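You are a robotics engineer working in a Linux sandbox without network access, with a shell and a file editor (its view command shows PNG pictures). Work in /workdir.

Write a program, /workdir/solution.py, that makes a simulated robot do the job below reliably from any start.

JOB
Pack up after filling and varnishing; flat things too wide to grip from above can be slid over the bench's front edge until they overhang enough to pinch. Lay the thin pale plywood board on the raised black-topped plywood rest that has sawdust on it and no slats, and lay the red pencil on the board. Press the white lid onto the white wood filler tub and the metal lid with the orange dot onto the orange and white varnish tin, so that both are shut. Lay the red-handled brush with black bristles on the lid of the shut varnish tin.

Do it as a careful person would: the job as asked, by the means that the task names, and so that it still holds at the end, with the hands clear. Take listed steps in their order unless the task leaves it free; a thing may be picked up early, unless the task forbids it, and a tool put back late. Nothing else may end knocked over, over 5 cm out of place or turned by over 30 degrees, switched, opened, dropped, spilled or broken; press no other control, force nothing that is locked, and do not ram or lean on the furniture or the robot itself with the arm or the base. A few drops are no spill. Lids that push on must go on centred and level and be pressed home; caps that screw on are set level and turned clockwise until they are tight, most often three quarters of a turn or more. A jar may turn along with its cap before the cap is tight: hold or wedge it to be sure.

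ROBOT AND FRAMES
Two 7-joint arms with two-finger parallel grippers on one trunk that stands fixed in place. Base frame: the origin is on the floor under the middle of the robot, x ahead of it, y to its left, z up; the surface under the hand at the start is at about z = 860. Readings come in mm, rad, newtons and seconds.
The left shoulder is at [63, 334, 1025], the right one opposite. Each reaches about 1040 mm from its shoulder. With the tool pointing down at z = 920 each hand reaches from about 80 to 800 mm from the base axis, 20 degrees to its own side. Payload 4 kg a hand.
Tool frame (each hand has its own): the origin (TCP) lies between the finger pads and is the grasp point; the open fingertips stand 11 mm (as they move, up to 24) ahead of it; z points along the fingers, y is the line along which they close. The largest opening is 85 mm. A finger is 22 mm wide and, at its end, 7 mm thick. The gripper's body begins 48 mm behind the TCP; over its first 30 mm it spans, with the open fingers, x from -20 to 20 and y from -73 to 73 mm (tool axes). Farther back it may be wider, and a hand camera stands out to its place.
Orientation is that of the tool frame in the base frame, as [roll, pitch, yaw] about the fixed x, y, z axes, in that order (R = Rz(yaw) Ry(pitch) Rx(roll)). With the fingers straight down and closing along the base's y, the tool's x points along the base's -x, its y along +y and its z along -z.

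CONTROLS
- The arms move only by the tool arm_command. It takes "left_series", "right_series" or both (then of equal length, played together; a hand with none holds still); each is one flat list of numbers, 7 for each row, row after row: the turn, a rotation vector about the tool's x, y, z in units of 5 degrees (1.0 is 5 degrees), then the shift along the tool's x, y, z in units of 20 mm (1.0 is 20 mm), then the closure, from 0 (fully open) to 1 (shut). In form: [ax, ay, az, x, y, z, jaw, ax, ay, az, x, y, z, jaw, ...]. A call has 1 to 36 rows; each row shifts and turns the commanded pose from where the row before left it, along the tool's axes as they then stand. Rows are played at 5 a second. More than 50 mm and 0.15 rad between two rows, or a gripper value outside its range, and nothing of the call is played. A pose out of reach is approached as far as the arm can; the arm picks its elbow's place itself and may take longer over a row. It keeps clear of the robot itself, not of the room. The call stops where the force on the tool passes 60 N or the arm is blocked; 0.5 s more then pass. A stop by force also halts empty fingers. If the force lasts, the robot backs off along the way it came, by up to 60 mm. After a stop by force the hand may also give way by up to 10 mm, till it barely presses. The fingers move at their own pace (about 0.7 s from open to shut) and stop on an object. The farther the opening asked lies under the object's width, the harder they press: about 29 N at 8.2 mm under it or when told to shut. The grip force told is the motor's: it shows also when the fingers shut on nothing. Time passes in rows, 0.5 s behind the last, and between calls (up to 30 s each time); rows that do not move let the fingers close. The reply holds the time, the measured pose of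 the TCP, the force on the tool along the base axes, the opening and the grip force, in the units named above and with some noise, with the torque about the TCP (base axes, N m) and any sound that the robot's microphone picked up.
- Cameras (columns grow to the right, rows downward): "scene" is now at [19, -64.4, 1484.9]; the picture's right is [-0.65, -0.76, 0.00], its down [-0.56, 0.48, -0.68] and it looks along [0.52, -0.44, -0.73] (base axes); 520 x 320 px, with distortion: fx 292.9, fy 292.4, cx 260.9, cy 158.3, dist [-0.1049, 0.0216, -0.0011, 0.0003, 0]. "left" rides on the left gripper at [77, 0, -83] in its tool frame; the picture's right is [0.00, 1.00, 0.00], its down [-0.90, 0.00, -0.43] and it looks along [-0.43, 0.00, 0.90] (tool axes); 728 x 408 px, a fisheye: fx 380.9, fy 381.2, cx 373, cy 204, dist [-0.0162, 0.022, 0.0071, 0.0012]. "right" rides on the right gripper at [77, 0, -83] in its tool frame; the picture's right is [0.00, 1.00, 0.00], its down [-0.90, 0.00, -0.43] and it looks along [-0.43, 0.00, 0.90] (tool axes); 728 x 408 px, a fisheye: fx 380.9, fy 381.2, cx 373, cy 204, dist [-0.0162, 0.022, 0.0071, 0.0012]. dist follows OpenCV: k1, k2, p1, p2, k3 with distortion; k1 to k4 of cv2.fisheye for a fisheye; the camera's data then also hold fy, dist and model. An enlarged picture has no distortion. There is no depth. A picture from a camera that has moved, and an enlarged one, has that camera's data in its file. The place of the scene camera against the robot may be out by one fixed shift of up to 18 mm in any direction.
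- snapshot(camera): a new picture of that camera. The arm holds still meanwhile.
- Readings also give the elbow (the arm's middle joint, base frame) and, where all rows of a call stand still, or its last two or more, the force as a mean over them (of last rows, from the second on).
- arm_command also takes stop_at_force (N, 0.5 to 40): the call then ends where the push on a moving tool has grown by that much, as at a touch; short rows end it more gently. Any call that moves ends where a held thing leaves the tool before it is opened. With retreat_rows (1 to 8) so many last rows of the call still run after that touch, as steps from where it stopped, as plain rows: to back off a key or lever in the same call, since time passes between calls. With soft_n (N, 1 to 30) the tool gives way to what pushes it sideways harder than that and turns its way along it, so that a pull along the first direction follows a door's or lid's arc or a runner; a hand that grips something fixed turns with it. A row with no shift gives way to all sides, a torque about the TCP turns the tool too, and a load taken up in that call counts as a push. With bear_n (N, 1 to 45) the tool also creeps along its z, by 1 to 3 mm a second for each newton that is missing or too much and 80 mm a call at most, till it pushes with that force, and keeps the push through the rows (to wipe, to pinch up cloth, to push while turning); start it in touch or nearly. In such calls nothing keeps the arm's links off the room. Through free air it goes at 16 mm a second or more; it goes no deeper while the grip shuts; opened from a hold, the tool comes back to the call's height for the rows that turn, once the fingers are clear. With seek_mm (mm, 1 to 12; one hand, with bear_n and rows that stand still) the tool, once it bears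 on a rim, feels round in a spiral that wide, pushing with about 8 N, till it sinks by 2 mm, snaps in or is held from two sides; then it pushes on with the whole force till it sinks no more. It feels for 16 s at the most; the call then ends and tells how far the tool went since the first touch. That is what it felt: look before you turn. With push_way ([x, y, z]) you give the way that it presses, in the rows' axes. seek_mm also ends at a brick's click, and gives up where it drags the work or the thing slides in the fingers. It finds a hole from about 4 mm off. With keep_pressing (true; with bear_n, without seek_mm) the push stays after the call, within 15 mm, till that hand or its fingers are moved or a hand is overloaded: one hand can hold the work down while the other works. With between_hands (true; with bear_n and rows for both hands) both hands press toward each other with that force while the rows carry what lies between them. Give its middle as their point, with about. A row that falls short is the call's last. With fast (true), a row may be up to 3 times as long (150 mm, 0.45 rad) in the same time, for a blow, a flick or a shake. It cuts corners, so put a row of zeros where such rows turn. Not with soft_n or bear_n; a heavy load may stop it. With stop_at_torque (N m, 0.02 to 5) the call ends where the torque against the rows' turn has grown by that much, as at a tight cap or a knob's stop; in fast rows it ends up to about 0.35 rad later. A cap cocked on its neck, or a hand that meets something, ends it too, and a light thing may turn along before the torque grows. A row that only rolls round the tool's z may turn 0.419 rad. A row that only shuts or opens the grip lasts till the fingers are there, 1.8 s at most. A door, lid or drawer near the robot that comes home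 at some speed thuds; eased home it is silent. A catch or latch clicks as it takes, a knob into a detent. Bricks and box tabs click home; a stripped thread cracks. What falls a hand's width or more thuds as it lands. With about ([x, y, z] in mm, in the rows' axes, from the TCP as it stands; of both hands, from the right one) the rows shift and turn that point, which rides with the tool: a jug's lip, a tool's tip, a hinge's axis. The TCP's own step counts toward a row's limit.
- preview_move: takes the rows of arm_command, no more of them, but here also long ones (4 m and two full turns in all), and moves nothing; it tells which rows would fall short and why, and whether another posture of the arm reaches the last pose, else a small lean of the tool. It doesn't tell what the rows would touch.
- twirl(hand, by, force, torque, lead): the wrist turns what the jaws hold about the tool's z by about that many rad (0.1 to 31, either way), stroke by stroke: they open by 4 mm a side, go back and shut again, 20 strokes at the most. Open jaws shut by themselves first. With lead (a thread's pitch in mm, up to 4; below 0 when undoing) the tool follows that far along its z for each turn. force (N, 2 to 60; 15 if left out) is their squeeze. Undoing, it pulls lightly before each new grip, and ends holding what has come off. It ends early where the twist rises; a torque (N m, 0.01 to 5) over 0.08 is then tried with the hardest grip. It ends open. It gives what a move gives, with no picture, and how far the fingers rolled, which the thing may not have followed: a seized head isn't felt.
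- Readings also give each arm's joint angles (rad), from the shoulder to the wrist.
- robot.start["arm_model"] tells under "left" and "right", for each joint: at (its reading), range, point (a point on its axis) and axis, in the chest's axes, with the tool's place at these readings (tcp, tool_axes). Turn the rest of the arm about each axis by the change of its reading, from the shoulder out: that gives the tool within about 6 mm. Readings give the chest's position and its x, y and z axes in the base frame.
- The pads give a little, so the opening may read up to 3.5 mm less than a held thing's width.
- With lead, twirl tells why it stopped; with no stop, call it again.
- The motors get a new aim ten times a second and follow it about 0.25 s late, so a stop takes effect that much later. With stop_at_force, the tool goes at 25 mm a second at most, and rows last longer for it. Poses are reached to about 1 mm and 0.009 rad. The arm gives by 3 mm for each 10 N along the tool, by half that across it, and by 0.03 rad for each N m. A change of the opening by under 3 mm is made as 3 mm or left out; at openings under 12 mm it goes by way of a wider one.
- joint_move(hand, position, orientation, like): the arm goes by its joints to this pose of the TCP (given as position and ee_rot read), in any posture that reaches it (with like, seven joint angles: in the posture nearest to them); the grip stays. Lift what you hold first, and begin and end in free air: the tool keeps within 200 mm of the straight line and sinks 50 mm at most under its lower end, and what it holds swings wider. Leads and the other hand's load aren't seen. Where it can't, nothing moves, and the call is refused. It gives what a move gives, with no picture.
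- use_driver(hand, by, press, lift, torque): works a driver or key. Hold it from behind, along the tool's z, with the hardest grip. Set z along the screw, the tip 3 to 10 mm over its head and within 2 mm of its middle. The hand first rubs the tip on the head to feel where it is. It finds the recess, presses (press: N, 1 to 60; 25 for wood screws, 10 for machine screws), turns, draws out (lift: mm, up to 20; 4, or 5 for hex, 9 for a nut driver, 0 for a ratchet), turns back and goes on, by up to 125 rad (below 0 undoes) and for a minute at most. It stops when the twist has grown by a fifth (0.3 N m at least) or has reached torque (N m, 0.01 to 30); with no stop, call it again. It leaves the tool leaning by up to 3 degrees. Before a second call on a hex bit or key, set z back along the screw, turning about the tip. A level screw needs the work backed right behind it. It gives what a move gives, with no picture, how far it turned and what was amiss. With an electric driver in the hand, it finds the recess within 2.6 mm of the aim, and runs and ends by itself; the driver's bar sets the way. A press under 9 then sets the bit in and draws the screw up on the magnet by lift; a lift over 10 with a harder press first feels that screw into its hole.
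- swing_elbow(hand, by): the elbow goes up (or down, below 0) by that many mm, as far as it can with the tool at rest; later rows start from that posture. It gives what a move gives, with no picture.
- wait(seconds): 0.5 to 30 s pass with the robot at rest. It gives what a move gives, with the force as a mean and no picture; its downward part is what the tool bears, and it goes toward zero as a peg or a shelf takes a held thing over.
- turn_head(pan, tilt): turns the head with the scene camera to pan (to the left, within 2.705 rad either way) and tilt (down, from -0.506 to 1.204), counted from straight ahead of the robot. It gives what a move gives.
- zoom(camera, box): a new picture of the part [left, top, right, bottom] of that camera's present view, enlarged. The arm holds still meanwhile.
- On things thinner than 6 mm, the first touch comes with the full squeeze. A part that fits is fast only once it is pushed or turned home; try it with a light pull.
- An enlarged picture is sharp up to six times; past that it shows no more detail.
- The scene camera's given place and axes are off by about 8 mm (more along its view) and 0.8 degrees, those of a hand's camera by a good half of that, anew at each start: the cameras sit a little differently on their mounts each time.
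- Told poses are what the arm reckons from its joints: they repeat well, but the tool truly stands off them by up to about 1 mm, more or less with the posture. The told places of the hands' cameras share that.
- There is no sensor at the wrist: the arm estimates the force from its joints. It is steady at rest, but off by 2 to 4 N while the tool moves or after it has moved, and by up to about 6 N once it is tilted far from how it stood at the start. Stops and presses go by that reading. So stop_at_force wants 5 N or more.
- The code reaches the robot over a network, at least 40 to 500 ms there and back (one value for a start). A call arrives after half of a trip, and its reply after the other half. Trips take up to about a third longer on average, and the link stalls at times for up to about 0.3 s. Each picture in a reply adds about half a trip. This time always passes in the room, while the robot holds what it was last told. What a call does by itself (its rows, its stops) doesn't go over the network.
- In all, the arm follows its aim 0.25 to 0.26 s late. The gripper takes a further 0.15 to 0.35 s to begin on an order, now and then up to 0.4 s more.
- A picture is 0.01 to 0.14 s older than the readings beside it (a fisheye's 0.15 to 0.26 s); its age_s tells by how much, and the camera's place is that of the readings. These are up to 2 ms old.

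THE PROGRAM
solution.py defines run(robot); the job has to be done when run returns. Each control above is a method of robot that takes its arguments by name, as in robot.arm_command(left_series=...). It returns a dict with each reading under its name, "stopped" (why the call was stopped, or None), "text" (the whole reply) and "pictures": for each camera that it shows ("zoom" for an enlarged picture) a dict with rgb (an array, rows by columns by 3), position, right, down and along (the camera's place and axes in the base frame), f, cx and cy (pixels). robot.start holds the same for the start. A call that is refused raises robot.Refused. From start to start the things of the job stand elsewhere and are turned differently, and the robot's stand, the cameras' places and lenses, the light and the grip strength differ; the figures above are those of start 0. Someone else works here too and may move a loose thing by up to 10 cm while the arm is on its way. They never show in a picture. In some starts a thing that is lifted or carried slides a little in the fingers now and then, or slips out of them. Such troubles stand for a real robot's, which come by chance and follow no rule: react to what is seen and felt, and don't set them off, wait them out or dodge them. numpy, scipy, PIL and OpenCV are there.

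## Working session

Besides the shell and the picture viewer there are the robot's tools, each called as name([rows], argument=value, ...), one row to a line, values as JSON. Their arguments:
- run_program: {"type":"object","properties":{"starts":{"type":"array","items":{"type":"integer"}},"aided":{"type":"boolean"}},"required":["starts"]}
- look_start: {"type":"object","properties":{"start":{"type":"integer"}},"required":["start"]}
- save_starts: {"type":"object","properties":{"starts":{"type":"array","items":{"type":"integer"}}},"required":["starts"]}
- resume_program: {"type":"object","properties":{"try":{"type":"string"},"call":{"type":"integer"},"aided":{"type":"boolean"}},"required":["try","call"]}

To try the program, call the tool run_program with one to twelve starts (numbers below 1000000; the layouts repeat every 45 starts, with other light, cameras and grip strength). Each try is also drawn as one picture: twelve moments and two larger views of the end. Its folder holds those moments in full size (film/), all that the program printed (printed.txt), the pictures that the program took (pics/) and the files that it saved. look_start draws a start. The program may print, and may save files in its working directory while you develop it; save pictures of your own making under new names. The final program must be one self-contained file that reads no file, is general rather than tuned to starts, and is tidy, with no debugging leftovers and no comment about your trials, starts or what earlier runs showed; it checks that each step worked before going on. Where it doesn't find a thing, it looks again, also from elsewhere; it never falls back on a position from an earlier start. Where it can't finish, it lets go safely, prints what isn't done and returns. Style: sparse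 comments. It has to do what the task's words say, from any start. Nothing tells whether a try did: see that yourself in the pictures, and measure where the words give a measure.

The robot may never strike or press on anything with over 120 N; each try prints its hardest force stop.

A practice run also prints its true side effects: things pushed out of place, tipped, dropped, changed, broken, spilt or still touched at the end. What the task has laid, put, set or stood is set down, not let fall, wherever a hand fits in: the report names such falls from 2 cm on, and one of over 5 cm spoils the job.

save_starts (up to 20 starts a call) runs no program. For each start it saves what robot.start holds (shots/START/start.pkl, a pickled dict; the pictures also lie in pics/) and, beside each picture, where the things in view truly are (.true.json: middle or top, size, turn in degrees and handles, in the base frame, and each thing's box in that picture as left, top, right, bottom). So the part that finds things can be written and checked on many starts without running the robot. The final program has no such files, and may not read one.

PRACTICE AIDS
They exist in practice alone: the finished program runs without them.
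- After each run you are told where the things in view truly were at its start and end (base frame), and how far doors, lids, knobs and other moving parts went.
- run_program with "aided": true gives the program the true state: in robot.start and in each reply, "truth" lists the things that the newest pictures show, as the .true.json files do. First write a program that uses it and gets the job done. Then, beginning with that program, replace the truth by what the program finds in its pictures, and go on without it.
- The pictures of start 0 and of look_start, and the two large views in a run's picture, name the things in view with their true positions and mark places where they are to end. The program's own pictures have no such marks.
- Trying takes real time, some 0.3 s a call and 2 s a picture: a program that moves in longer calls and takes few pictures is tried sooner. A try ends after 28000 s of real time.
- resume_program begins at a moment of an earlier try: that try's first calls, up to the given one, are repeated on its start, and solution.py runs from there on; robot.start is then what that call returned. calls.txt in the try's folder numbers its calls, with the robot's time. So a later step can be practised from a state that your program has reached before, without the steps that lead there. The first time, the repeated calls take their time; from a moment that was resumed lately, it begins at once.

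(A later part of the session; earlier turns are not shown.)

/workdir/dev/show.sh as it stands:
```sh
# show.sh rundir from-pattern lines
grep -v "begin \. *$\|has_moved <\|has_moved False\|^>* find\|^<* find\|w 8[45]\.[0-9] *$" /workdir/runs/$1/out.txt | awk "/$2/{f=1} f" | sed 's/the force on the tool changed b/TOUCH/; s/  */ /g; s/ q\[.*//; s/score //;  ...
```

```bash
cd /workdir; sh dev/show.sh 027_start162 "shut tub" 60; echo ------; tail -32 runs/027_start138/out.txt | cut -c1-170
```

```text
> shut tub
<<< begin (left cost 0.13 z[ 0.4 0.2 -0.9]
 SEE 282 left r40 <white lid 674.5 219.7 0 z973> 0.59 1.00 off 24.5 err [264.5 319.7 112.8]
<<<< begin (left cost 0.15 z[ 0.5 0.8 -0.4]
 SEE 286 left r45 <tub 686.0 189.9 0 z860> 0.38 0.74 off 17.3 err [ 38. 365.9 -0.5]
 SEE 287 scene r45 <tub 673.5 193.7 0 z860> 0.30 0.71 off 4.9 err [ 25.5 369.7 -0.5]
>> centre_lid <white lid 674.5 219.7 0 z973> <tub 686.0 189.9 0 z860> True
!!! begin OutOfReach no arm reaches there
!! centre_lid OutOfReach no arm reaches there
>> drag [<white lid 674.5 219.7 0 z973> <white lid 686.0 189.9 0 z973>]
 292 448s a l [ 687.1 221.9 1078.1] F [ 0.1 0.3 -0.7] w 30.4 
<<< begin (left cost 0.45 z[ 0.2 0.2 -1. ]
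 293 449s a l [ 687.6 222.3 1025. ] F [-1. 0.7 -0.4] w 30.4 
 SEE 294 left r16 <white lid 694.0 233.2 0 z973> 0.41 0.70 off 21.8 err [284. 333.2 112.8] near 0.07 0.57
 SEE 295 scene r16 <white lid 668.2 210.2 0 z973> 0.30 0.95 off 8.8 err [258.2 310.2 112.8]
 296 456s a l [687.9 222. 997.6] F [-0.6 0.8 1.4] w 30.4 stop=5.0 
 297 457s a l [ 686.9 222. 1077.7] F [-0.1 -0.3 -2.3] w 30.4 
!! drag Trouble the fingers did not come down on the white lid
! shut Trouble the fingers did not come down on the white lid
> let_go
> refresh
 SEE 298 scene r16 <brush 568.0 -345.3 -90 z860> 0.80 0.89 off 3.9 err [ 2. 0.7 -0.5]
 SEE 299 scene r16 <pencil 462.4 320.3 213 z979> 0.83 1.00 off 0.9 err [6.4 4.3 0. ]
 SEE 300 scene r16 <white lid 663.5 230.4 0 z973> 0.28 1.00 off 14.5 err [253.5 330.4 112.8]
 SEE 301 scene r16 <metal lid 412.7 -271.3 0 z860> 0.82 1.00 off 1.4 err [ 2.7 -1.3 -0.2]
 SEE 302 scene r16 <tub 672.7 193.4 0 z860> 0.28 0.70 off 10.5 err [ 24.7 369.4 -0.5] near 0.19 0.68
<< has_moved True cpu0.1
<<<< begin (left cost 0.15 z[ 0.5 0.8 -0.4]
 SEE 307 left r45 <tub 690.0 192.9 0 z860> 0.37 0.72 off 3.8 err [ 42. 368.9 -0.5]
 SEE 308 scene r45 <tub 653.7 183.7 0 z860> 0.29 0.79 off 21.7 err [ 5.7 359.7 -0.5]
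 SEE 309 scene r16 <tin 739.7 -215.8 0 z860> 0.43 0.32 off 1.7 err [1.7 1.2 0.5]
 SEE 310 scene r16 <board 459.2 318.6 34 z970> 0.55 1.00 off 1.2 err [-1.8 -0.4 0.5]
> shut tub
<<< begin (left cost 0.17 z[ 0.4 0.2 -0.9]
 SEE 315 left r40 <white lid 678.2 225.7 0 z973> 0.62 1.00 off 7.1 err [268.2 325.7 112.8]
<<<< begin (left cost 0.15 z[ 0.5 0.8 -0.4]
 SEE 319 left r45 <tub 688.0 187.7 0 z860> 0.35 0.78 off 3.0 err [ 40. 363.7 -0.5]
 SEE 320 scene r45 <tub 666.0 187.9 0 z860> 0.30 0.77 off 13.5 err [ 18. 363.9 -0.5]
>> centre_lid <white lid 678.2 225.7 0 z973> <tub 686.0 189.9 0 z860> True
!!! begin OutOfReach no arm reaches there
!! centre_lid OutOfReach no arm reaches there
>> drag [<white lid 678.2 225.7 0 z973> <white lid 686.0 189.9 0 z973>]
 326 493s a l [ 691.2 227.4 1078. ] F [-1.2 -0.6 -1.5] w 30.4 
<<< begin (left cost 0.45 z[ 0.2 0.2 -1. ]
 327 494s a l [ 690.7 229.1 1025.1] F [-0.8 -0.1 -1. ] w 30.4 
 SEE 328 left r16 <white lid 696.7 240.7 0 z973> 0.48 0.70 off 21.9 err [286.7 340.7 112.8] near 0.13 0.60
 SEE 329 scene r16 <white lid 668.5 213.9 0 z973> 0.30 0.97 off 11.1 err [258.5 313.9 112.8] near 0.22 0.93
<<< has_moved True cpu0.2
 330 496s a l [ 690.5 227.9 1078.1] F [ 0.4 1.7 -3. ] w 30.4 
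!! drag Moved the white lid is no longer where it was seen
! shut Moved the white lid is no longer where it was seen
> let_go
> refresh
 SEE 331 scene r16 <brush 568.0 -345.1 -90 z860> 0.79 0.89 off 3.7 err [ 2. 0.9 -0.5]
 SEE 332 scene r16 <pencil 462.6 320.6 213 z979> 0.83 1.00 off 1.0 err [6.6 4.6 0. ]
<<< begin (left cost 0.11 z[ 0.4 0.2 -0.9]
 SEE 336 left r40 <white lid 676.5 226.4 0 z973> 0.60 1.00 off 1.9 err [266.5 326.4 112.8]
 SEE 337 scene r16 <metal lid 412.7 -271.3 0 z860> 0.83 1.00 off 1.4 err [ 2.7 -1.3 -0.2]
 SEE 338 scene r16 <tub 664.2 186.9 0 z860> 0.28 0.79 off 14.7 err [ 16.2 362.9 -0.5] near 0.20 0.71
<< has_moved True cpu0.1
------
>> centre_lid <metal lid 739.0 -247.7 15 z977> <tin 766.9 -250.1 0 z860> False
>>> begin .
    434 731s a r [ 659.5 -241.1 1045.5] F [ 4.  -1.1 -0.2] w 52.7     
<<< begin (right cost 0.17 z[ 0.9 -0.1 -0.5] q[ 0.8  0.4  0.7  2.1 -0.5 -0.3  0.1]) cpu0.1
>>> has_moved <metal lid 739.0 -247.7 15 z977> 10.0
    SEE 435 right r16 <metal lid 737.7 -246.9 15 z977> score 0.76 share 0.90 off 1.3 err [-0.3 -2.9 -0.2]
<<< has_moved False cpu0.1
    436 732s a r [ 659.8 -240.4 1019.7] F [ 3.2 -3.3  0.6] w 52.7     
    437 734s a r [ 659.6 -241.   989.6] F [ 4.2 -1.4  1.3] w 52.7 stop=7.0    
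>>> has_moved <metal lid 739.0 -247.7 15 z977> 10.0
    SEE 438 right r16 <metal lid 737.2 -246.9 15 z977> score 0.71 share 1.00 off 1.4 err [-0.8 -2.9 -0.2]
<<< has_moved False cpu0.1
    439 738s a r [ 703.8 -244.9  988.9] F [ 1.5 -2.   1.2] w 52.7 stop=10.0    
        TRUE metal lid 765 -249 979 -75 0
    440 740s a r [ 689.5 -242.8  989. ] F [ 1.9 -1.   0.4] w 52.7     
        TRUE metal lid 766 -249 979 -75 0
    441 741s a r [ 689.2 -242.1 1044.7] F [ 4.6 -0.4  0.4] w 52.7     
>> press_lid <metal lid 766.9 -250.1 15 z977> <tin 766.9 -250.1 0 z860>
>>> begin .
    445 748s a r [ 748.2 -243.5 1055. ] F [ 3.3 -1.7 -1.1] w 20.1     
<<< begin (right cost 0.24 z[ 0.9 -0.3 -0.3] q[ 1.1  0.8  1.1  1.8 -0.6 -0.2 -0.2]) cpu0.1
    446 749s a r [ 748.  -244.6 1014.9] F [ 2.7 -0.2  0.2] w 20.1     
>>> has_moved <metal lid 766.9 -250.1 15 z977> 8.0
    SEE 447 right r16 <metal lid 765.1 -252.1 15 z977> score 0.62 share 0.40 off 2.6 err [-0.9 -3.1 -0.2]
<<< has_moved False cpu0.1
    448 754s a r [ 747.9 -244.7  999.1] F [ 2.9 -1.8  0.2] w 20.1 stop=5.0  the force on the tool changed b   
    449 762s a r [ 749.6 -243.1  998.5] F [ 3.2 -1.2 17. ] w 19.5 stop=30.0  HEARD snap  
        TRUE metal lid 768 -247 979 -75 0
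    450 764s a r [ 749.4 -243.1  998.1] F [ 1.  -1.2 28.2] w 20.1 bear=28.0    
    451 767s a r [ 749.3 -244.9 1067.3] F [ 2.  -0.3 -1.3] w 20.1     
        TRUE tin 754 -211 930 -160 15
REAL 1545 CPU 78
```

```bash
cd /workdir; grep -n "white lid" runs/027_start139/out.txt | head -24 | cut -c1-170; echo; grep -n "white lid" runs/027_start162/out.txt | head -24 | cut -c1-170; cd dev; python sv.py 027_139/224 027_162/282 027_139/229; cat sv.py
```

```text
8:        TRUE white lid 460 -100 865 -90 0
45:>> find white lid .
46:    SEE 43 right r600 <white lid 746.2 -403.7 0 z860> score 0.47 share 1.00 off 205.7 err [ 286.2 -303.7   -0.2]
47:    SEE 43 right r600 <white lid 893.9 -388.5 0 z973> score 0.37 share 0.82 off 278.7 err [ 433.9 -288.5  112.8]
50:    SEE 71 right r40 <white lid 786.4 -390.2 0 z860> score 0.00 share 1.00 off 42.1 err [ 326.4 -290.2   -0.2]
53:    SEE 74 right r40 <white lid 902.9 -380.7 0 z973> score 0.11 share 1.00 off 11.6 err [ 442.9 -280.7  112.8]
54:    SEE 46 right r600 <white lid 460.4 -103.2 0 z860> score 0.46 share 0.90 off 214.0 err [ 0.4 -3.2 -0.2]
55:    SEE 46 right r600 <white lid 502.4 158.5 0 z970> score 0.25 share 0.57 off 79.0 err [ 42.4 258.5 109.8]
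56:    SEE 46 right r600 <white lid 732.7 163.3 0 z973> score 0.49 share 0.60 off 354.1 err [272.7 263.3 112.8]
59:    SEE 77 right r40 <white lid 712.4 191.8 0 z973> score 0.67 share 1.00 off 35.0 err [252.4 291.8 112.8]
60:<< find <white lid 712.4 191.8 0 z973> cpu2.9
69:>>> find_under <white lid 712.4 191.8 0 z973> tub
91:    SEE 98 scene r55 <white lid 697.2 177.8 0 z973> score 0.40 share 1.00 off 14.2 err [237.2 277.8 112.8]
104:>> has_moved <white lid 712.4 191.8 0 z973> 8.0 [scene]
105:    SEE 105 scene r16 <white lid 713.7 190.8 0 z973> score 0.37 share 1.00 off 1.4 err [253.7 290.8 112.8]
202:>> has_moved <white lid 712.4 191.8 0 z973> 8.0 [scene]
203:    SEE 179 scene r16 <white lid 713.9 191.0 0 z973> score 0.36 share 1.00 off 1.4 err [253.9 291.  112.8]
267:>> has_moved <white lid 712.4 191.8 0 z973> 8.0 [scene]
268:    SEE 214 scene r16 <white lid 713.7 190.8 0 z973> score 0.37 share 1.00 off 1.4 err [253.7 290.8 112.8]
285:>> find white lid
288:    SEE 224 left r40 <white lid 720.9 216.3 0 z973> score 0.60 share 1.00 off 25.9 err [260.9 316.3 112.8]
289:<< find <white lid 720.9 216.3 0 z973> cpu0.2
291:>>> find_under <white lid 720.9 216.3 0 z973> tub
298:>> centre_lid <white lid 720.9 216.3 0 z973> <tub 736.9 191.3 0 z860> True

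8:        TRUE white lid 410 -100 865 -90 0
46:>> find white lid .
47:    SEE 42 right r600 <white lid 374.7 -346.3 0 z860> score 0.29 share 0.55 off 252.2 err [ -35.3 -246.3   -0.2]
48:    SEE 42 right r600 <white lid 471.7 -316.6 0 z973> score 0.34 share 0.65 off 157.3 err [  61.7 -216.6  112.8]
51:    SEE 76 right r40 <white lid 474.7 -342.1 0 z973> score 0.23 share 1.00 off 25.7 err [  64.7 -242.1  112.8]
54:    SEE 81 right r40 <white lid 365.7 -350.3 0 z860> score 0.17 share 1.00 off 9.8 err [ -44.3 -250.3   -0.2]
55:    SEE 45 right r600 <white lid 410.5 -101.8 0 z860> score 0.54 share 1.00 off 214.6 err [ 0.5 -1.8 -0.2]
56:    SEE 45 right r600 <white lid 401.9 212.2 0 z970> score 0.25 share 0.40 off 76.9 err [ -8.1 312.2 109.8]
57:    SEE 45 right r600 <white lid 682.0 163.2 0 z973> score 0.55 share 0.62 off 353.0 err [272.  263.2 112.8]
60:    SEE 85 right r40 <white lid 675.0 185.2 0 z973> score 0.72 share 1.00 off 22.4 err [265.  285.2 112.8]
61:<< find <white lid 675.0 185.2 0 z973> cpu3.1
70:>>> find_under <white lid 675.0 185.2 0 z973> tub
92:    SEE 105 scene r55 <white lid 631.5 230.4 0 z973> score 0.32 share 1.00 off 58.7 err [221.5 330.4 112.8]
105:>> has_moved <white lid 675.0 185.2 0 z973> 8.0 [scene]
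106:    SEE 112 scene r16 <white lid 662.7 196.7 0 z973> score 0.31 share 1.00 off 15.5 err [252.7 296.7 112.8] near 0.18 1.00
108:>> find white lid
111:    SEE 116 right r40 <white lid 660.7 199.4 0 z973> score 0.73 share 1.00 off 20.1 err [250.7 299.4 112.8]
112:<< find <white lid 660.7 199.4 0 z973> cpu0.3
120:>>> find_under <white lid 660.7 199.4 0 z973> tub
216:>> has_moved <white lid 660.7 199.4 0 z973> 8.0 [scene]
217:    SEE 210 scene r16 <white lid 668.2 210.7 0 z973> score 0.31 share 1.00 off 10.6 err [258.2 310.7 112.8]
226:>>> find_under <white lid 660.7 199.4 0 z973> tub
275:>> has_moved <white lid 660.7 199.4 0 z973> 8.0 [scene]
276:    SEE 242 scene r16 <white lid 661.7 195.4 0 z973> score 0.31 share 0.95 off 4.1 err [251.7 295.4 112.8]
# sv.py 020_46/272 ... -> /tmp/m.png (truth green, found red)
from si import *
tiles=[]
for a in sys.argv[1:]:
    run,n=a.split('/'); run=run.replace('_','_start'); L=lookout(run); rec=[r for r in records(run) if r[0][0]==int(n)][0]
    p,g=load(L,run,rec); s,sh,x=L.locate(p,g,*rec[2]); mask=p.clear_at(g.top,L.raised+[t for k,t in L.things.items() if k!=g.kind])
    im=np.where(mask[...,None]>0,p.rgb,p.rgb//4*3+np.uint8([0,45,0])).copy()
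    for t,col in ((g.moved(rec[5]['centre']) if rec[5] else g,(0,200,0)),(x,(255,0,0))):
        for q in p.pixels(at(t.outline(),t.top)): cv2.circle(im,tuple(np.int32(q)),1,col,-1)
    k=300/max(im.shape[:2]); im=cv2.resize(im,None,fx=k,fy=k,interpolation=cv2.INTER_AREA); T=np.zeros((300,300,3),np.uint8); T[:im.shape[0],:im.shape[1]]=im
    cv2.putText(T,f'{a} {s:.2f} {sh:.2f}',(3,14),0,.5,(0,0,255),1); tiles.append(T)
n=min(5,len(tiles)); tiles+=[0*tiles[0]]*(-len(tiles)%n)
cv2.imwrite('/tmp/m.png',np.vstack([np.hstack(tiles[i:i+n]) for i in range(0,len(tiles),n)])[:,:,::-1])
```

View /tmp/m.png

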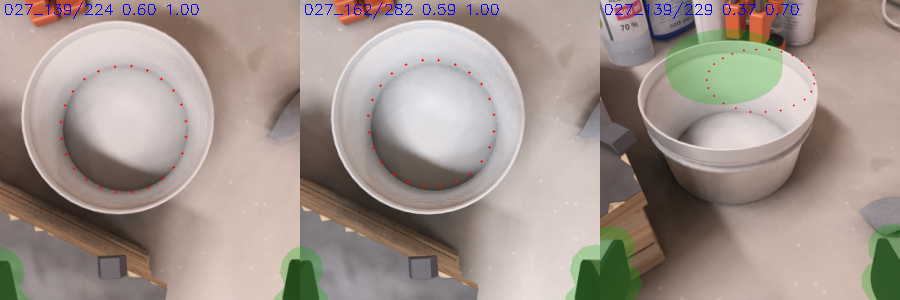

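```bash
cd /workdir; cat src/d_see.py
```

```text
CAMERA = np.array([77., 0., -83.])
MOUNT_PLAY = np.array([3., 3., 6., 0.006, 0.006, 0.006])
EDGING = 3.5


def ramp(x, zero, one):
    return np.clip((x - zero) / (one - zero), 0, 1)


class Picture:
    """A picture with its camera's geometry."""

    def __init__(self, data, error, scale=1.):
        self.rgb = cv2.resize(np.asarray(data['rgb'], np.uint8), None, fx=scale, fy=scale, interpolation=cv2.INTER_AREA)
        self.size, self.model, self.dist = np.array(self.rgb.shape[1::-1]), data.get('model'), np.array(data.get('dist', [0.] * 5))
        self.focal = np.array([data['f'], data.get('fy', data['f'])]) * scale
        self.centre = np.array([data['cx'], data['cy']]) * scale - 0.5
        self.told = np.array(data['position'], float), np.array([data[key] for key in ('right', 'down', 'along')], float).T
        self.open = np.ones(self.rgb.shape[:2], np.uint8)
        self.correct(error)

    def correct(self, error):
        """Allows for the camera's error on its mount: a shift and a turn in its own axes."""
        self.position = self.told[0] + self.told[1] @ error[:3]
        self.axes = self.told[1] @ spin(unit(error[3:]), norm(error[3:]))

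    def pixels(self, points):
        d = (points - self.position) @ self.axes
        if self.model == 'fisheye':
            angle = np.arctan2(norm(d[..., :2]), d[..., 2])
            xy = unit(d[..., :2]) * (angle * np.polyval([*self.dist[::-1], 1], angle ** 2))[..., None]
        else:
            xy = np.clip(d[..., :2] / np.maximum(d[..., 2:], 1e-3), -4, 4)
            r2, tilt = norm(xy)[..., None] ** 2, self.dist[[3, 2]]
            xy = xy * (np.polyval([*self.dist[[4, 1, 0]], 1], r2) + 2 * (xy @ tilt)[..., None]) + tilt * r2
        return xy * self.focal + self.centre

    def sights(self, pixels):
        """The pixels' lines of sight in the camera's axes."""
        undo = cv2.fisheye.undistortPoints if self.model == 'fisheye' else cv2.undistortPoints
        return unit(at(undo(((pixels - self.centre) / self.focal)[:, None], IDENTITY, self.dist)[:, 0], 1.))

    def ground(self, sights, z):
        """Where lines of sight come down to a height."""
        rays = sights @ self.axes.T
        return self.position[:2] + rays[..., :2] * ((z - self.position[2]) / np.minimum(rays[..., 2], -0.01))[..., None]

    def sample(self, layer, pixels):
        flat = np.float32(pixels).reshape(-1, pixels.shape[-2], 2)
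        return cv2.remap(layer, flat, None, cv2.INTER_LINEAR).reshape(pixels.shape[:-1] + layer.shape[2:])

    def faces(self, points):
        return unit(points - self.position) @ self.axes[:, 2] > 0.25

    def cover(self, mask, points):
        """Blanks out as much of a convex body, given by its corners, as lies in front of the camera."""
        ahead = self.faces(points)
        if ahead.any():
            points = np.vstack([points, np.linspace(points[ahead][:, None], points[~ahead], 30).reshape(-1, 3)])
            cv2.fillConvexPoly(mask, cv2.convexHull(np.int32(self.pixels(points[self.faces(points)]))), 0)

    def cover_balls(self, centres, radii):
        for centre, radius in zip(centres, radii):
            across = np.linalg.svd((centre - self.position)[None])[2][1:]
            self.cover(self.open, centre + radius * heading(np.arange(12) * np.pi / 6) @ across)

    def clear_at(self, z, solids):
        """Where the view is free down to this height."""
        mask = self.open.copy()
        for solid in solids:
            if solid.top > z + 3:
                self.cover(mask, np.vstack([at(solid.outline(), max(z, solid.base)), at(solid.outline(), solid.top)]))
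        return mask

    def colours(self):
        hue, strength, light = cv2.split(cv2.cvtColor(cv2.GaussianBlur(np.float32(self.rgb) / 255, (0, 0), 0.6), cv2.COLOR_RGB2HSV))
        hue = (hue + 180) % 360 - 180
        return {'red': ramp(np.abs(hue), 21, 13) * ramp(strength, 0.24, 0.42) * ramp(light, 0.2, 0.3),
                'orange': ramp(np.abs(hue - 36), 24, 16) * ramp(strength, 0.3, 0.45) * ramp(light, 0.2, 0.35),
                'wood': ramp(np.abs(hue - 40), 24, 16) * ramp(strength, 0.06, 0.14) * ramp(light, 0.45, 0.6),
                'olive': ramp(np.abs(hue - 45), 28, 18) * ramp(strength, 0.12, 0.2) * ramp(strength, 0.65, 0.5),
                'white': ramp(strength, 0.24, 0.14) * ramp(light, 0.4, 0.6),
                'grey': ramp(strength, 0.36, 0.24) * ramp(light, 0.75, 0.6),
                'dark': ramp(light, 0.62, 0.48)}

    def edges(self):
        """At three scales: how clearly an edge runs which way (as a doubled angle), and how near its crest is."""
        fields, image = [], np.float32(self.rgb)
        for blur in (0.8, 1.6, 3.2):
            dy, dx = np.gradient(cv2.GaussianBlur(image, (0, 0), blur * 0.8), axis=(0, 1))
            tensor = np.dstack([(dx * dx - dy * dy).mean(2), (2 * dx * dy).mean(2), (dx * dx + dy * dy).mean(2)])
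            slope, smooth = np.sqrt(tensor[..., 2]), cv2.GaussianBlur(tensor, (0, 0), blur)
            crest = slope / (cv2.dilate(slope, np.ones((int(4 * blur) * 2 + 1,) * 2)) + 1.5 / blur)
            fields.append(np.dstack([smooth[..., :2] / (smooth[..., 2:] + (1.2 / blur) ** 2), crest]))
        return fields


def ring(radius, far, near, count=32):
    """Edge points: x, y, the outward bearing, and the height at which the edge shows on the far and on the near side."""
    return [(*radius * heading(a), a, far, near) for a in (np.arange(count) + 0.5) * 2 * np.pi / count]


def traced(corners, far, near, spacing):
    """Edge points along a line that runs clockwise round a thing."""
    corners = np.array(corners, float)
    return [(x, y, bearing(perp(b - a)), far, near) for a, b in zip(corners, corners[1:])
            for x, y in np.linspace(a, b, 2 * max(1, round(norm(b - a) / spacing)) + 1)[1::2]]


def mirrored(*side):
    return [(x, y * s, outward * s, far, near) for x, y, outward, far, near in traced(*side) for s in (1, -1)]


def spots(xs, ys, z):
    return [(x, y, z) for x in xs for y in ys]


def rounds(radii, z):
    return [(x, y, z) for radius in radii for x, y, *_ in ring(radius, z, z, 8)]


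UNSEEN = -1.
EDGES = {
    'board': mirrored([(-135, 0), (-135, 70), (135, 70), (135, 0)], 9, 0, 16) + mirrored([(-135, 0), (-135, 70), (135, 70), (135, 0)], UNSEEN, 9, 32),
    'pencil': mirrored([(-70, 3.8), (70, 3.8)], 4, 4, 12),
    'brush': mirrored([(-88, 0), (-84, 9), (-62, 12), (-32, 9), (-18, 10.5), (2, 17.5), (14, 19.5), (88, 20), (88, 0)], 10, 4, 10),
    'tub': ring(39.3, 113, 113) + ring(32.5, UNSEEN, 0, 20),
    'tin': ring(52.5, 117, 117) + ring(47, 117, 117, 16) + ring(52, UNSEEN, 0, 20) + ring(52.5, UNSEEN, 111, 14),
    'white lid': ring(42.7, 9, 0, 40),
    'metal lid': ring(49.5, 3, 1) + ring(42.5, 3, 3, 12) + ring(16, 3, 3, 16),
    'sawdust rest': traced(RESTS['sawdust rest'], 110, 110, 20),
    'slat rest': traced(((-60, -135), *RESTS['slat rest'][1:4], (-150, 117)), 110, 110, 12),
}
# The radius of a pot's wall at its foot and at its rim.
WALLS = {'tub': (34., 39.7), 'tin': (53., 53.)}
# A colour, whether it has to show, how much that counts, and where.
PATCHES = {
    'board': [('wood', True, 1., spots((-115, -60, 0, 60, 115), (-52, 0, 52), 9))],
    'pencil': [('red', True, 1., spots(np.linspace(-66, 66, 23), [0], 4)), ('red', False, 1., spots((-50, -25, 0, 25, 50), (-11, 11), 4)),
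               ('red', False, 0.3, spots((-77, -73, 73, 77), [0], 4))],
    'brush': [('red', True, 1., spots((-70, -55, -40, -25, -10, 7), (-5, 5), 10)), ('dark', True, 0.9, spots((51, 65, 80), (-12, 0, 12), 10))],
    'tub': [('white', True, 0.6, rounds([37], 113)), ('olive', True, 0.6, rounds([10], 75))],
    'tin': [('orange', True, 0.7, rounds([28], 95))],
    'white lid': [('white', True, 1., rounds([8], 9)), ('white', True, 0.8, rounds([22, 33], 9))],
    'metal lid': [('orange', True, 0.3, rounds([8], 3)), ('orange', False, 0.5, rounds([28], 3))],
    'sawdust rest': [('grey', True, 0.9, spots((-170, -130, 90, 150), (-50, 0, 50), 110) + spots((-70, 0, 50), (-100, -65), 110)),
                     ('dark', False, 0.5, spots((-25, 5), (20, 50), 110))],
    'slat rest': [('grey', True, 0.9, spots((-205, -185), (-40, 20, 80), 110)), ('wood', True, 0.6, spots((-110, -80), (-50, -10, 30), 170))],
}


def match(picture, mask, thing, poses, scale, sharp=False):
    """For each pose (x, y, yaw): how well the picture shows the thing there, and what share of its edges is in view."""
    edges, xy = np.array(EDGES[thing.kind]), poses[:, None, :2]
    to_camera, above = picture.position[:2] - xy, picture.position[2] - thing.base
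    yaw = poses[:, 2:] if thing.long else bearing(to_camera)
    axes = heading(yaw + [0, np.pi / 2])

    def placed(local):
        return at(xy + local[:, :2] @ axes, thing.base + local[:, 2])

    points, outward = placed(edges), heading(yaw + edges[:, 2])
    heights = np.where(((picture.position - points)[..., :2] * outward).sum(2) > 0.08 * above, edges[:, 4], edges[:, 3])
    points, along, shown = at(points, thing.base + heights), at(perp(outward), 0.), heights != UNSEEN
    if thing.kind in WALLS:
        side = np.arccos(min(1, thing.radius / norm(to_camera).mean()))
        wall = placed(np.array([(*np.interp(t, [0, 1], WALLS[thing.kind]) * heading(s), t * thing.height)
                                for t in np.linspace(0.1, 0.85, 7) for s in (side, -side)]))
        points, along = np.hstack([points, wall]), np.hstack([along, 0 * wall + EZ])
        shown = np.hstack([shown, np.repeat(norm(to_camera) > thing.radius + 0.15 * above, 14, 1)])
    pixels = picture.pixels(points)
    found, clear = picture.sample(picture.edges[scale], pixels), picture.sample(mask, pixels) * shown
    fit = -(found[..., :2] * heading(2 * bearing(picture.pixels(points + along) - pixels))).sum(2)
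    score = (np.maximum(fit, 0) ** 2 * found[..., 2] ** sharp * clear).sum(1) / (clear.sum(1) + 3)
    for colour, wanted, weight, where in PATCHES[thing.kind]:
        pixels = picture.pixels(placed(np.array(where)))
        seen = picture.sample(mask, pixels) * (norm(to_camera) * (thing.height - where[0][2]) < 25 * (above - thing.height))
        wrong = np.abs(picture.sample(picture.colours[colour], pixels) - wanted)
        score *= 1 - weight * (wrong * seen).sum(1) / (seen.sum(1) + 0.1)
    return score, clear.sum(1) / shown.sum(1)


def pose_grid(places, yaws):
    return np.column_stack([np.repeat(places, len(yaws), 0), np.tile(yaws, len(places))])


def locate(picture, mask, guess, reach, swing=np.pi, allowed=None):
    """The best place for a thing within reach of a guess, at the guess's height, with its score and its share in view."""
    def best_of(poses, step):
        scale = int(np.clip(np.log2(step * picture.focal[0] / norm(guess.middle - picture.position)), 0, 2))
        chunks = [match(picture, mask, guess, poses[k:k + 4000], scale, step < 3) for k in range(0, len(poses), 4000)]
        score, share = np.hstack(chunks)
        return score * ramp(share, 0.15, 0.45)

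    size = guess.long + guess.radius
    step = 6. if guess.wide else 4.
    places = np.stack(np.meshgrid(*[step * np.arange(-(reach // step), reach // step + 1)] * 2), -1).reshape(-1, 2)
    places = guess.xy + places[norm(places) <= reach]
    if allowed:
        places = places[allowed(places)]
    if guess.long and swing > 1:
        pixels = picture.pixels(at(places, guess.middle[2]))[:, None]
        tinted = picture.sample(picture.colours[PATCHES[guess.kind][0][0]], pixels)[:, 0] > 0.4
        places = places[tinted | (norm(places - guess.xy) < 12)]
    if len(places) == 0:
        return 0., 0., guess
    swing = min(swing, np.pi if guess.kind == 'brush' else np.pi / 2) * (guess.long > 0)
    poses = pose_grid(places, guess.yaw + np.linspace(-swing, swing, 2 * int(swing * size / step / 1.5) + 1))
    scores, results = best_of(poses, step), []
    for _ in range(3 if reach > 20 else 1):
        pose = poses[scores.argmax()]
        scores[norm(poses[:, :2] - pose[:2]) < 10] = 0
        for fine in step / 2 ** np.arange(1, 5):
            near = np.arange(-2, 3) * fine
            tried = pose + pose_grid(np.array(spots(near, near, 0))[:, :2], near / size if guess.long else [0])
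            pose = tried[best_of(tried, fine).argmax()]
        scale = int(picture.focal[0] > 1.3 * norm(guess.middle - picture.position))
        score, share = np.ravel(match(picture, mask, guess, pose[None], scale))
        results.append((score * ramp(share, 0.15, 0.45), share, guess.moved(pose[:2], pose[2])))
    return max(results, key=lambda result: result[0])


def front_edge(pictures, guess, swing, reach):
    """The line near the guess where the light bench top meets its dark edging, and over what length it shows."""
    u, v = np.meshgrid(np.arange(-700, 701, 10.), np.arange(-reach - 700 * swing, reach + 700 * swing))
    drop, seen = 0., 0.
    for picture in pictures:
        pixels = picture.pixels(at(guess.xy(u, v), BENCH_Z))
        light = picture.sample(np.float32(picture.rgb).mean(2), pixels)
        inside, clear = ndimage.maximum_filter1d(light, 15, 0), picture.sample(cv2.erode(picture.open, None, borderValue=0, iterations=4), pixels)
        drop += ndimage.gaussian_filter1d(light, 1.5, 0, order=1) / (inside + 1) * ramp(inside, 70, 130) * clear
        seen += clear
    drop, slopes = np.sqrt(ramp(drop / np.maximum(seen, 1), 0.005, 0.15)), np.arange(-swing, swing, max(swing / 200, 0.001))
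    rows = np.arange(2 * reach)[:, None] + 700 * swing
    lengths = np.array([10 * ndimage.map_coordinates(drop, np.broadcast_arrays(rows + slope * u[0], range(u.shape[1])), order=1).sum(1)
                        for slope in slopes])
    best, row = np.unravel_index(lengths.argmax(), lengths.shape)
    turn = np.arctan(slopes[best])
    return lengths.max(), Edge(guess.yaw + turn, (guess.offset + row - reach) * np.cos(turn) - EDGING)


def mount_error(pictures, misses, play=1.):
    """The error of a camera on its mount that makes the misses, a list of arrays of offsets, smallest."""
    def weighted(error, limit):
        for picture in pictures:
            picture.correct(error)
        return np.concatenate([(5 * d.T / np.sqrt((1 + (norm(d) / limit) ** 2) * (len(d) + 20))).ravel() for d in misses()]
                              + [error / MOUNT_PLAY / play])

    error = np.zeros(6)
    for limit in (15., 5., 2.):
        error = least_squares(weighted, error, x_scale=MOUNT_PLAY, args=[limit * play]).x
    weighted(error, 1.)
    return error


def self_calibrate(pictures):
    """The error of a hand's camera under which its lines of sight to the same details meet on the bench or the rests."""
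    sift, matcher, found, pairs = cv2.SIFT_create(1500, contrastThreshold=0.015), cv2.BFMatcher(), [], []
    for picture in pictures:
        marks, codes = sift.detectAndCompute(cv2.cvtColor(picture.rgb, cv2.COLOR_RGB2GRAY), cv2.erode(picture.open, np.ones((15, 15))))
        if len(marks) > 20:
            found.append((picture, picture.sights(np.array([mark.pt for mark in marks])), codes))
    for (one, sights, codes), (two, other_sights, other_codes) in itertools.combinations(found, 2):
        same = [a for a, b in matcher.knnMatch(codes, other_codes, 2) if a.distance < 0.8 * b.distance]
        pairs.append((one, sights[[m.queryIdx for m in same]], two, other_sights[[m.trainIdx for m in same]]))
    return mount_error(pictures, lambda: [one.ground(a, z) - two.ground(b, z) for one, a, two, b in pairs for z in (BENCH_Z, REST_Z)])
```

```bash
cd /workdir; cat src/b_world.py; sed -n 1,30p src/a_kin.py
```

```text
class Trouble(Exception):
    """A step did not go as it should."""


class Slipped(Trouble):
    """The held thing left the fingers."""


class Moved(Trouble):
    def __init__(self, kind):
        super().__init__(f'the {kind} is no longer where it was seen')


class OutOfReach(Trouble):
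    """Neither arm can make the move."""


# Half length and half width of the straight part, rounding radius and height, in mm.
SHAPES = {
    'board': (135., 70., 0., 9.),
    'pencil': (82., 0., 4., 8.),
    'brush': (70., 0., 18., 13.),
    'tub': (0., 0., 40., 113.),
    'tin': (0., 0., 53., 117.),
    'white lid': (0., 0., 44., 9.5),
    'metal lid': (0., 0., 52.5, 3.5),
    'sawdust rest': (200., 135., 0., 110.),
    'slat rest': (228., 135., 0., 110.),
}
# The corners of the rests' tops, clockwise, with x along the bench.
RESTS = {'sawdust rest': ((-197, -135), (-197, 60), (-125, 130), (188, 113), (209, 0), (209, -30), (88, -135), (-197, -135)),
         'slat rest': ((228, -135), (-144, -135), (-227, -50), (-214, 115), (228, 127))}
# Room kept free of the arms, from the sawdust rest's right end and the bench's edge: u0, u1, v0, v1, height.
CLUTTER = ((-1100, -425, 0, 900, 240), (-1100, -190, 295, 900, 290), (-210, -25, 270, 900, 90), (-90, -40, 230, 280, 122),
           (-2000, 2000, 530, 900, 80), (-2000, 2000, 620, 900, 1200))
KINDS = ('brush', 'pencil', 'white lid', 'metal lid', 'tub', 'tin', 'board')
LID_OF = {'tub': 'white lid', 'tin': 'metal lid'}
REST_Z = BENCH_Z + 110
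SQUARE = np.array([(a / 6, b / 3) for a in range(-6, 7) for b in range(-3, 4) if abs(a) == 6 or abs(b) == 3])


def beyond(a, b):
    """The distance from a corner's inside, given the distances beyond its two sides."""
    return np.sqrt(np.maximum(a, 0) ** 2 + np.maximum(b, 0) ** 2) + np.minimum(np.maximum(a, b), 0)


class Thing:
    """An upright thing of the job, standing on a surface at the height base."""

    def __init__(self, kind, xy, yaw=0., base=BENCH_Z):
        self.kind, self.xy, self.yaw, self.base = kind, np.array(xy[:2], float), float(yaw), float(base)
        self.long, self.wide, self.radius, self.height = SHAPES[kind]
        self.top = self.base + self.height
        self.middle = at(self.xy, self.base + self.height / 2)
        self.axis, self.across = self.axes = heading(self.yaw + np.array([0, np.pi / 2]))

    def moved(self, xy=None, yaw=None, base=None):
        return Thing(self.kind, self.xy if xy is None else xy, self.yaw if yaw is None else yaw,
                     self.base if base is None else base)

    def flat_distance(self, xy):
        d = xy - self.xy
        if self.long == 0:
            return norm(d) - self.radius
        return beyond(np.abs(d @ self.axis) - self.long, np.abs(d @ self.across) - self.wide) - self.radius

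    def outline(self):
        if self.long == 0:
            return self.xy + self.radius * heading(np.arange(24) * np.pi / 12)
        a, b = self.long + self.radius, self.wide + self.radius
        return self.xy + SQUARE * [a, b] @ self.axes


class Block:
    """A convex upright prism."""

    def __init__(self, corners, top, base=0.):
        self.corners = cv2.convexHull(np.float32(corners))[:, 0].astype(float)
        self.top, self.base = top, base
        self.xy = np.array(cv2.minAreaRect(np.float32(corners))[0])
        self.normals = -perp(unit(np.roll(self.corners, -1, 0) - self.corners))
        self.offsets = (self.normals * self.corners).sum(1)

    def flat_distance(self, xy):
        return (self.normals @ xy.reshape(-1, 2).T - self.offsets[:, None]).max(0).reshape(xy.shape[:-1])

    def outline(self):
        return np.linspace(self.corners, np.roll(self.corners, 1, 0), 4, endpoint=False).reshape(-1, 2)


def distance(points, solids):
    """How far each point is from the nearest solid, up to 120 mm."""
    nearest, xy, z = np.full(points.shape[:-1], 120.), points[..., :2].copy(), points[..., 2]
    for solid in solids:
        flat = solid.flat_distance(xy)
        if flat.min() < 120:
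            nearest = np.minimum(nearest, beyond(flat, np.maximum(z - solid.top, solid.base - z)))
    return nearest


class Edge:
    """The bench's front edge; u runs along it to the right and v into the bench."""

    def __init__(self, yaw, offset):
        self.yaw, self.offset = yaw, offset
        self.inward = heading(yaw)
        self.right = -perp(self.inward)

    def u(self, xy):
        return xy[..., :2] @ self.right

    def v(self, xy):
        return xy[..., :2] @ self.inward - self.offset

    def xy(self, u, v):
        return np.multiply.outer(u, self.right) + np.multiply.outer(np.add(v, self.offset), self.inward)

    def block(self, u0, u1, v0, v1, top):
        return Block(self.xy([u0, u1, u1, u0], [v0, v0, v1, v1]), top)


def tip_length(opening):
    return np.interp(opening, [0, 20, 40, 60, 85], [24.3, 24.5, 22.9, 19.2, 11.3])


def hand_balls(opening):
    """The gripper and its cameras as balls (x, y, z, radius) in the tool frame."""
    tip, half, share = tip_length(opening), opening / 2, opening / 85
    knuckle, root = np.array([26 + half, tip - 51]), np.array([55 + 7 * share, -63 - 24 * share])
    quarter = [(7.5, half + 3.5, tip - 3.5, 3.8), (4.5, half + 7, tip - 16, 7.5), (4.5, half + 7, tip - 31, 7.5),
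               (11, half + 8, tip - 46, 8.5), (6, *knuckle, 9), (6, *(knuckle + root) / 2, 9), (6, *root, 9),
               (11, 12 + half / 2, -56, 9), (16, 16, -118, 15)]
    balls = [(x * a, y * b, z, r) for x, y, z, r in quarter for a in (1, -1) for b in (1, -1)]
    for s in (1, -1):
        balls += [(0, 20 * s, -88, 19), (-47, 9 * s, -93, 14), (-47, 9 * s, -108, 14), (66, 30 * s, -153, 18)]
    return np.array(balls + [(80, 0, -98, 21), (66, 0, -153, 18), (0, 0, -150, 38), (0, 0, -195, 38)])


def between(a, b, step, turn):
    """Poses from just after a up to b."""
    swing = Rotation.from_matrix(a[1].T @ b[1]).as_rotvec()
    count = max(1, int(np.ceil(max(norm(b[0] - a[0]) / step, norm(swing) / turn))))
    shares = np.arange(1, count + 1) / count
    turns = a[1] @ spin(unit(swing), norm(swing) * shares)
    return [(a[0] + (b[0] - a[0]) * s, rot) for s, rot in zip(shares, turns)]


def dense(poses, step=25., turn=0.12):
    return poses[:1] + [pose for a, b in zip(poses, poses[1:]) for pose in between(a, b, step, turn)]


def shifted(pose, by):
    return pose[0] + by, pose[1]


def sweep_gap(poses, balls, solids):
    """The least clearance of balls that ride with the tool along these poses."""
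    p, rot = (np.array(x) for x in zip(*dense(poses, 10., 0.06)))
    points = p[:, None] + balls[:, :3] @ rot.transpose(0, 2, 1)
    return (distance(points, solids) - balls[:, 3]).min()


def load_balls(thing, pose):
    points = (at(np.vstack([thing.outline(), thing.xy]), thing.middle[2]) - pose[0]) @ pose[1]
    return np.hstack([points, np.full((len(points), 1), thing.height / 2)])


def carried(pose, thing, goal):
    """Where the tool is once the thing it holds at this pose has been brought to the goal."""
    turn = spin(EZ, goal.yaw - thing.yaw)
    return goal.middle + turn @ (pose[0] - thing.middle), turn @ pose[1]
import collections
import contextlib
import copy
import functools
import heapq
import itertools
import warnings

import cv2
import numpy as np
from scipy import ndimage
from scipy.optimize import least_squares
from scipy.spatial.transform import Rotation

HANDS = ('left', 'right')
BENCH_Z = 860.
EX, EY, EZ = IDENTITY = np.eye(3)
DOWN = np.diag([-1., 1., -1.])


def unit(v):
    v = np.asarray(v, float)
    return v / (norm(v)[..., None] + 1e-12)


def norm(v):
    return np.sqrt(np.einsum('...i,...i', v, v))


def wrap(a):
```

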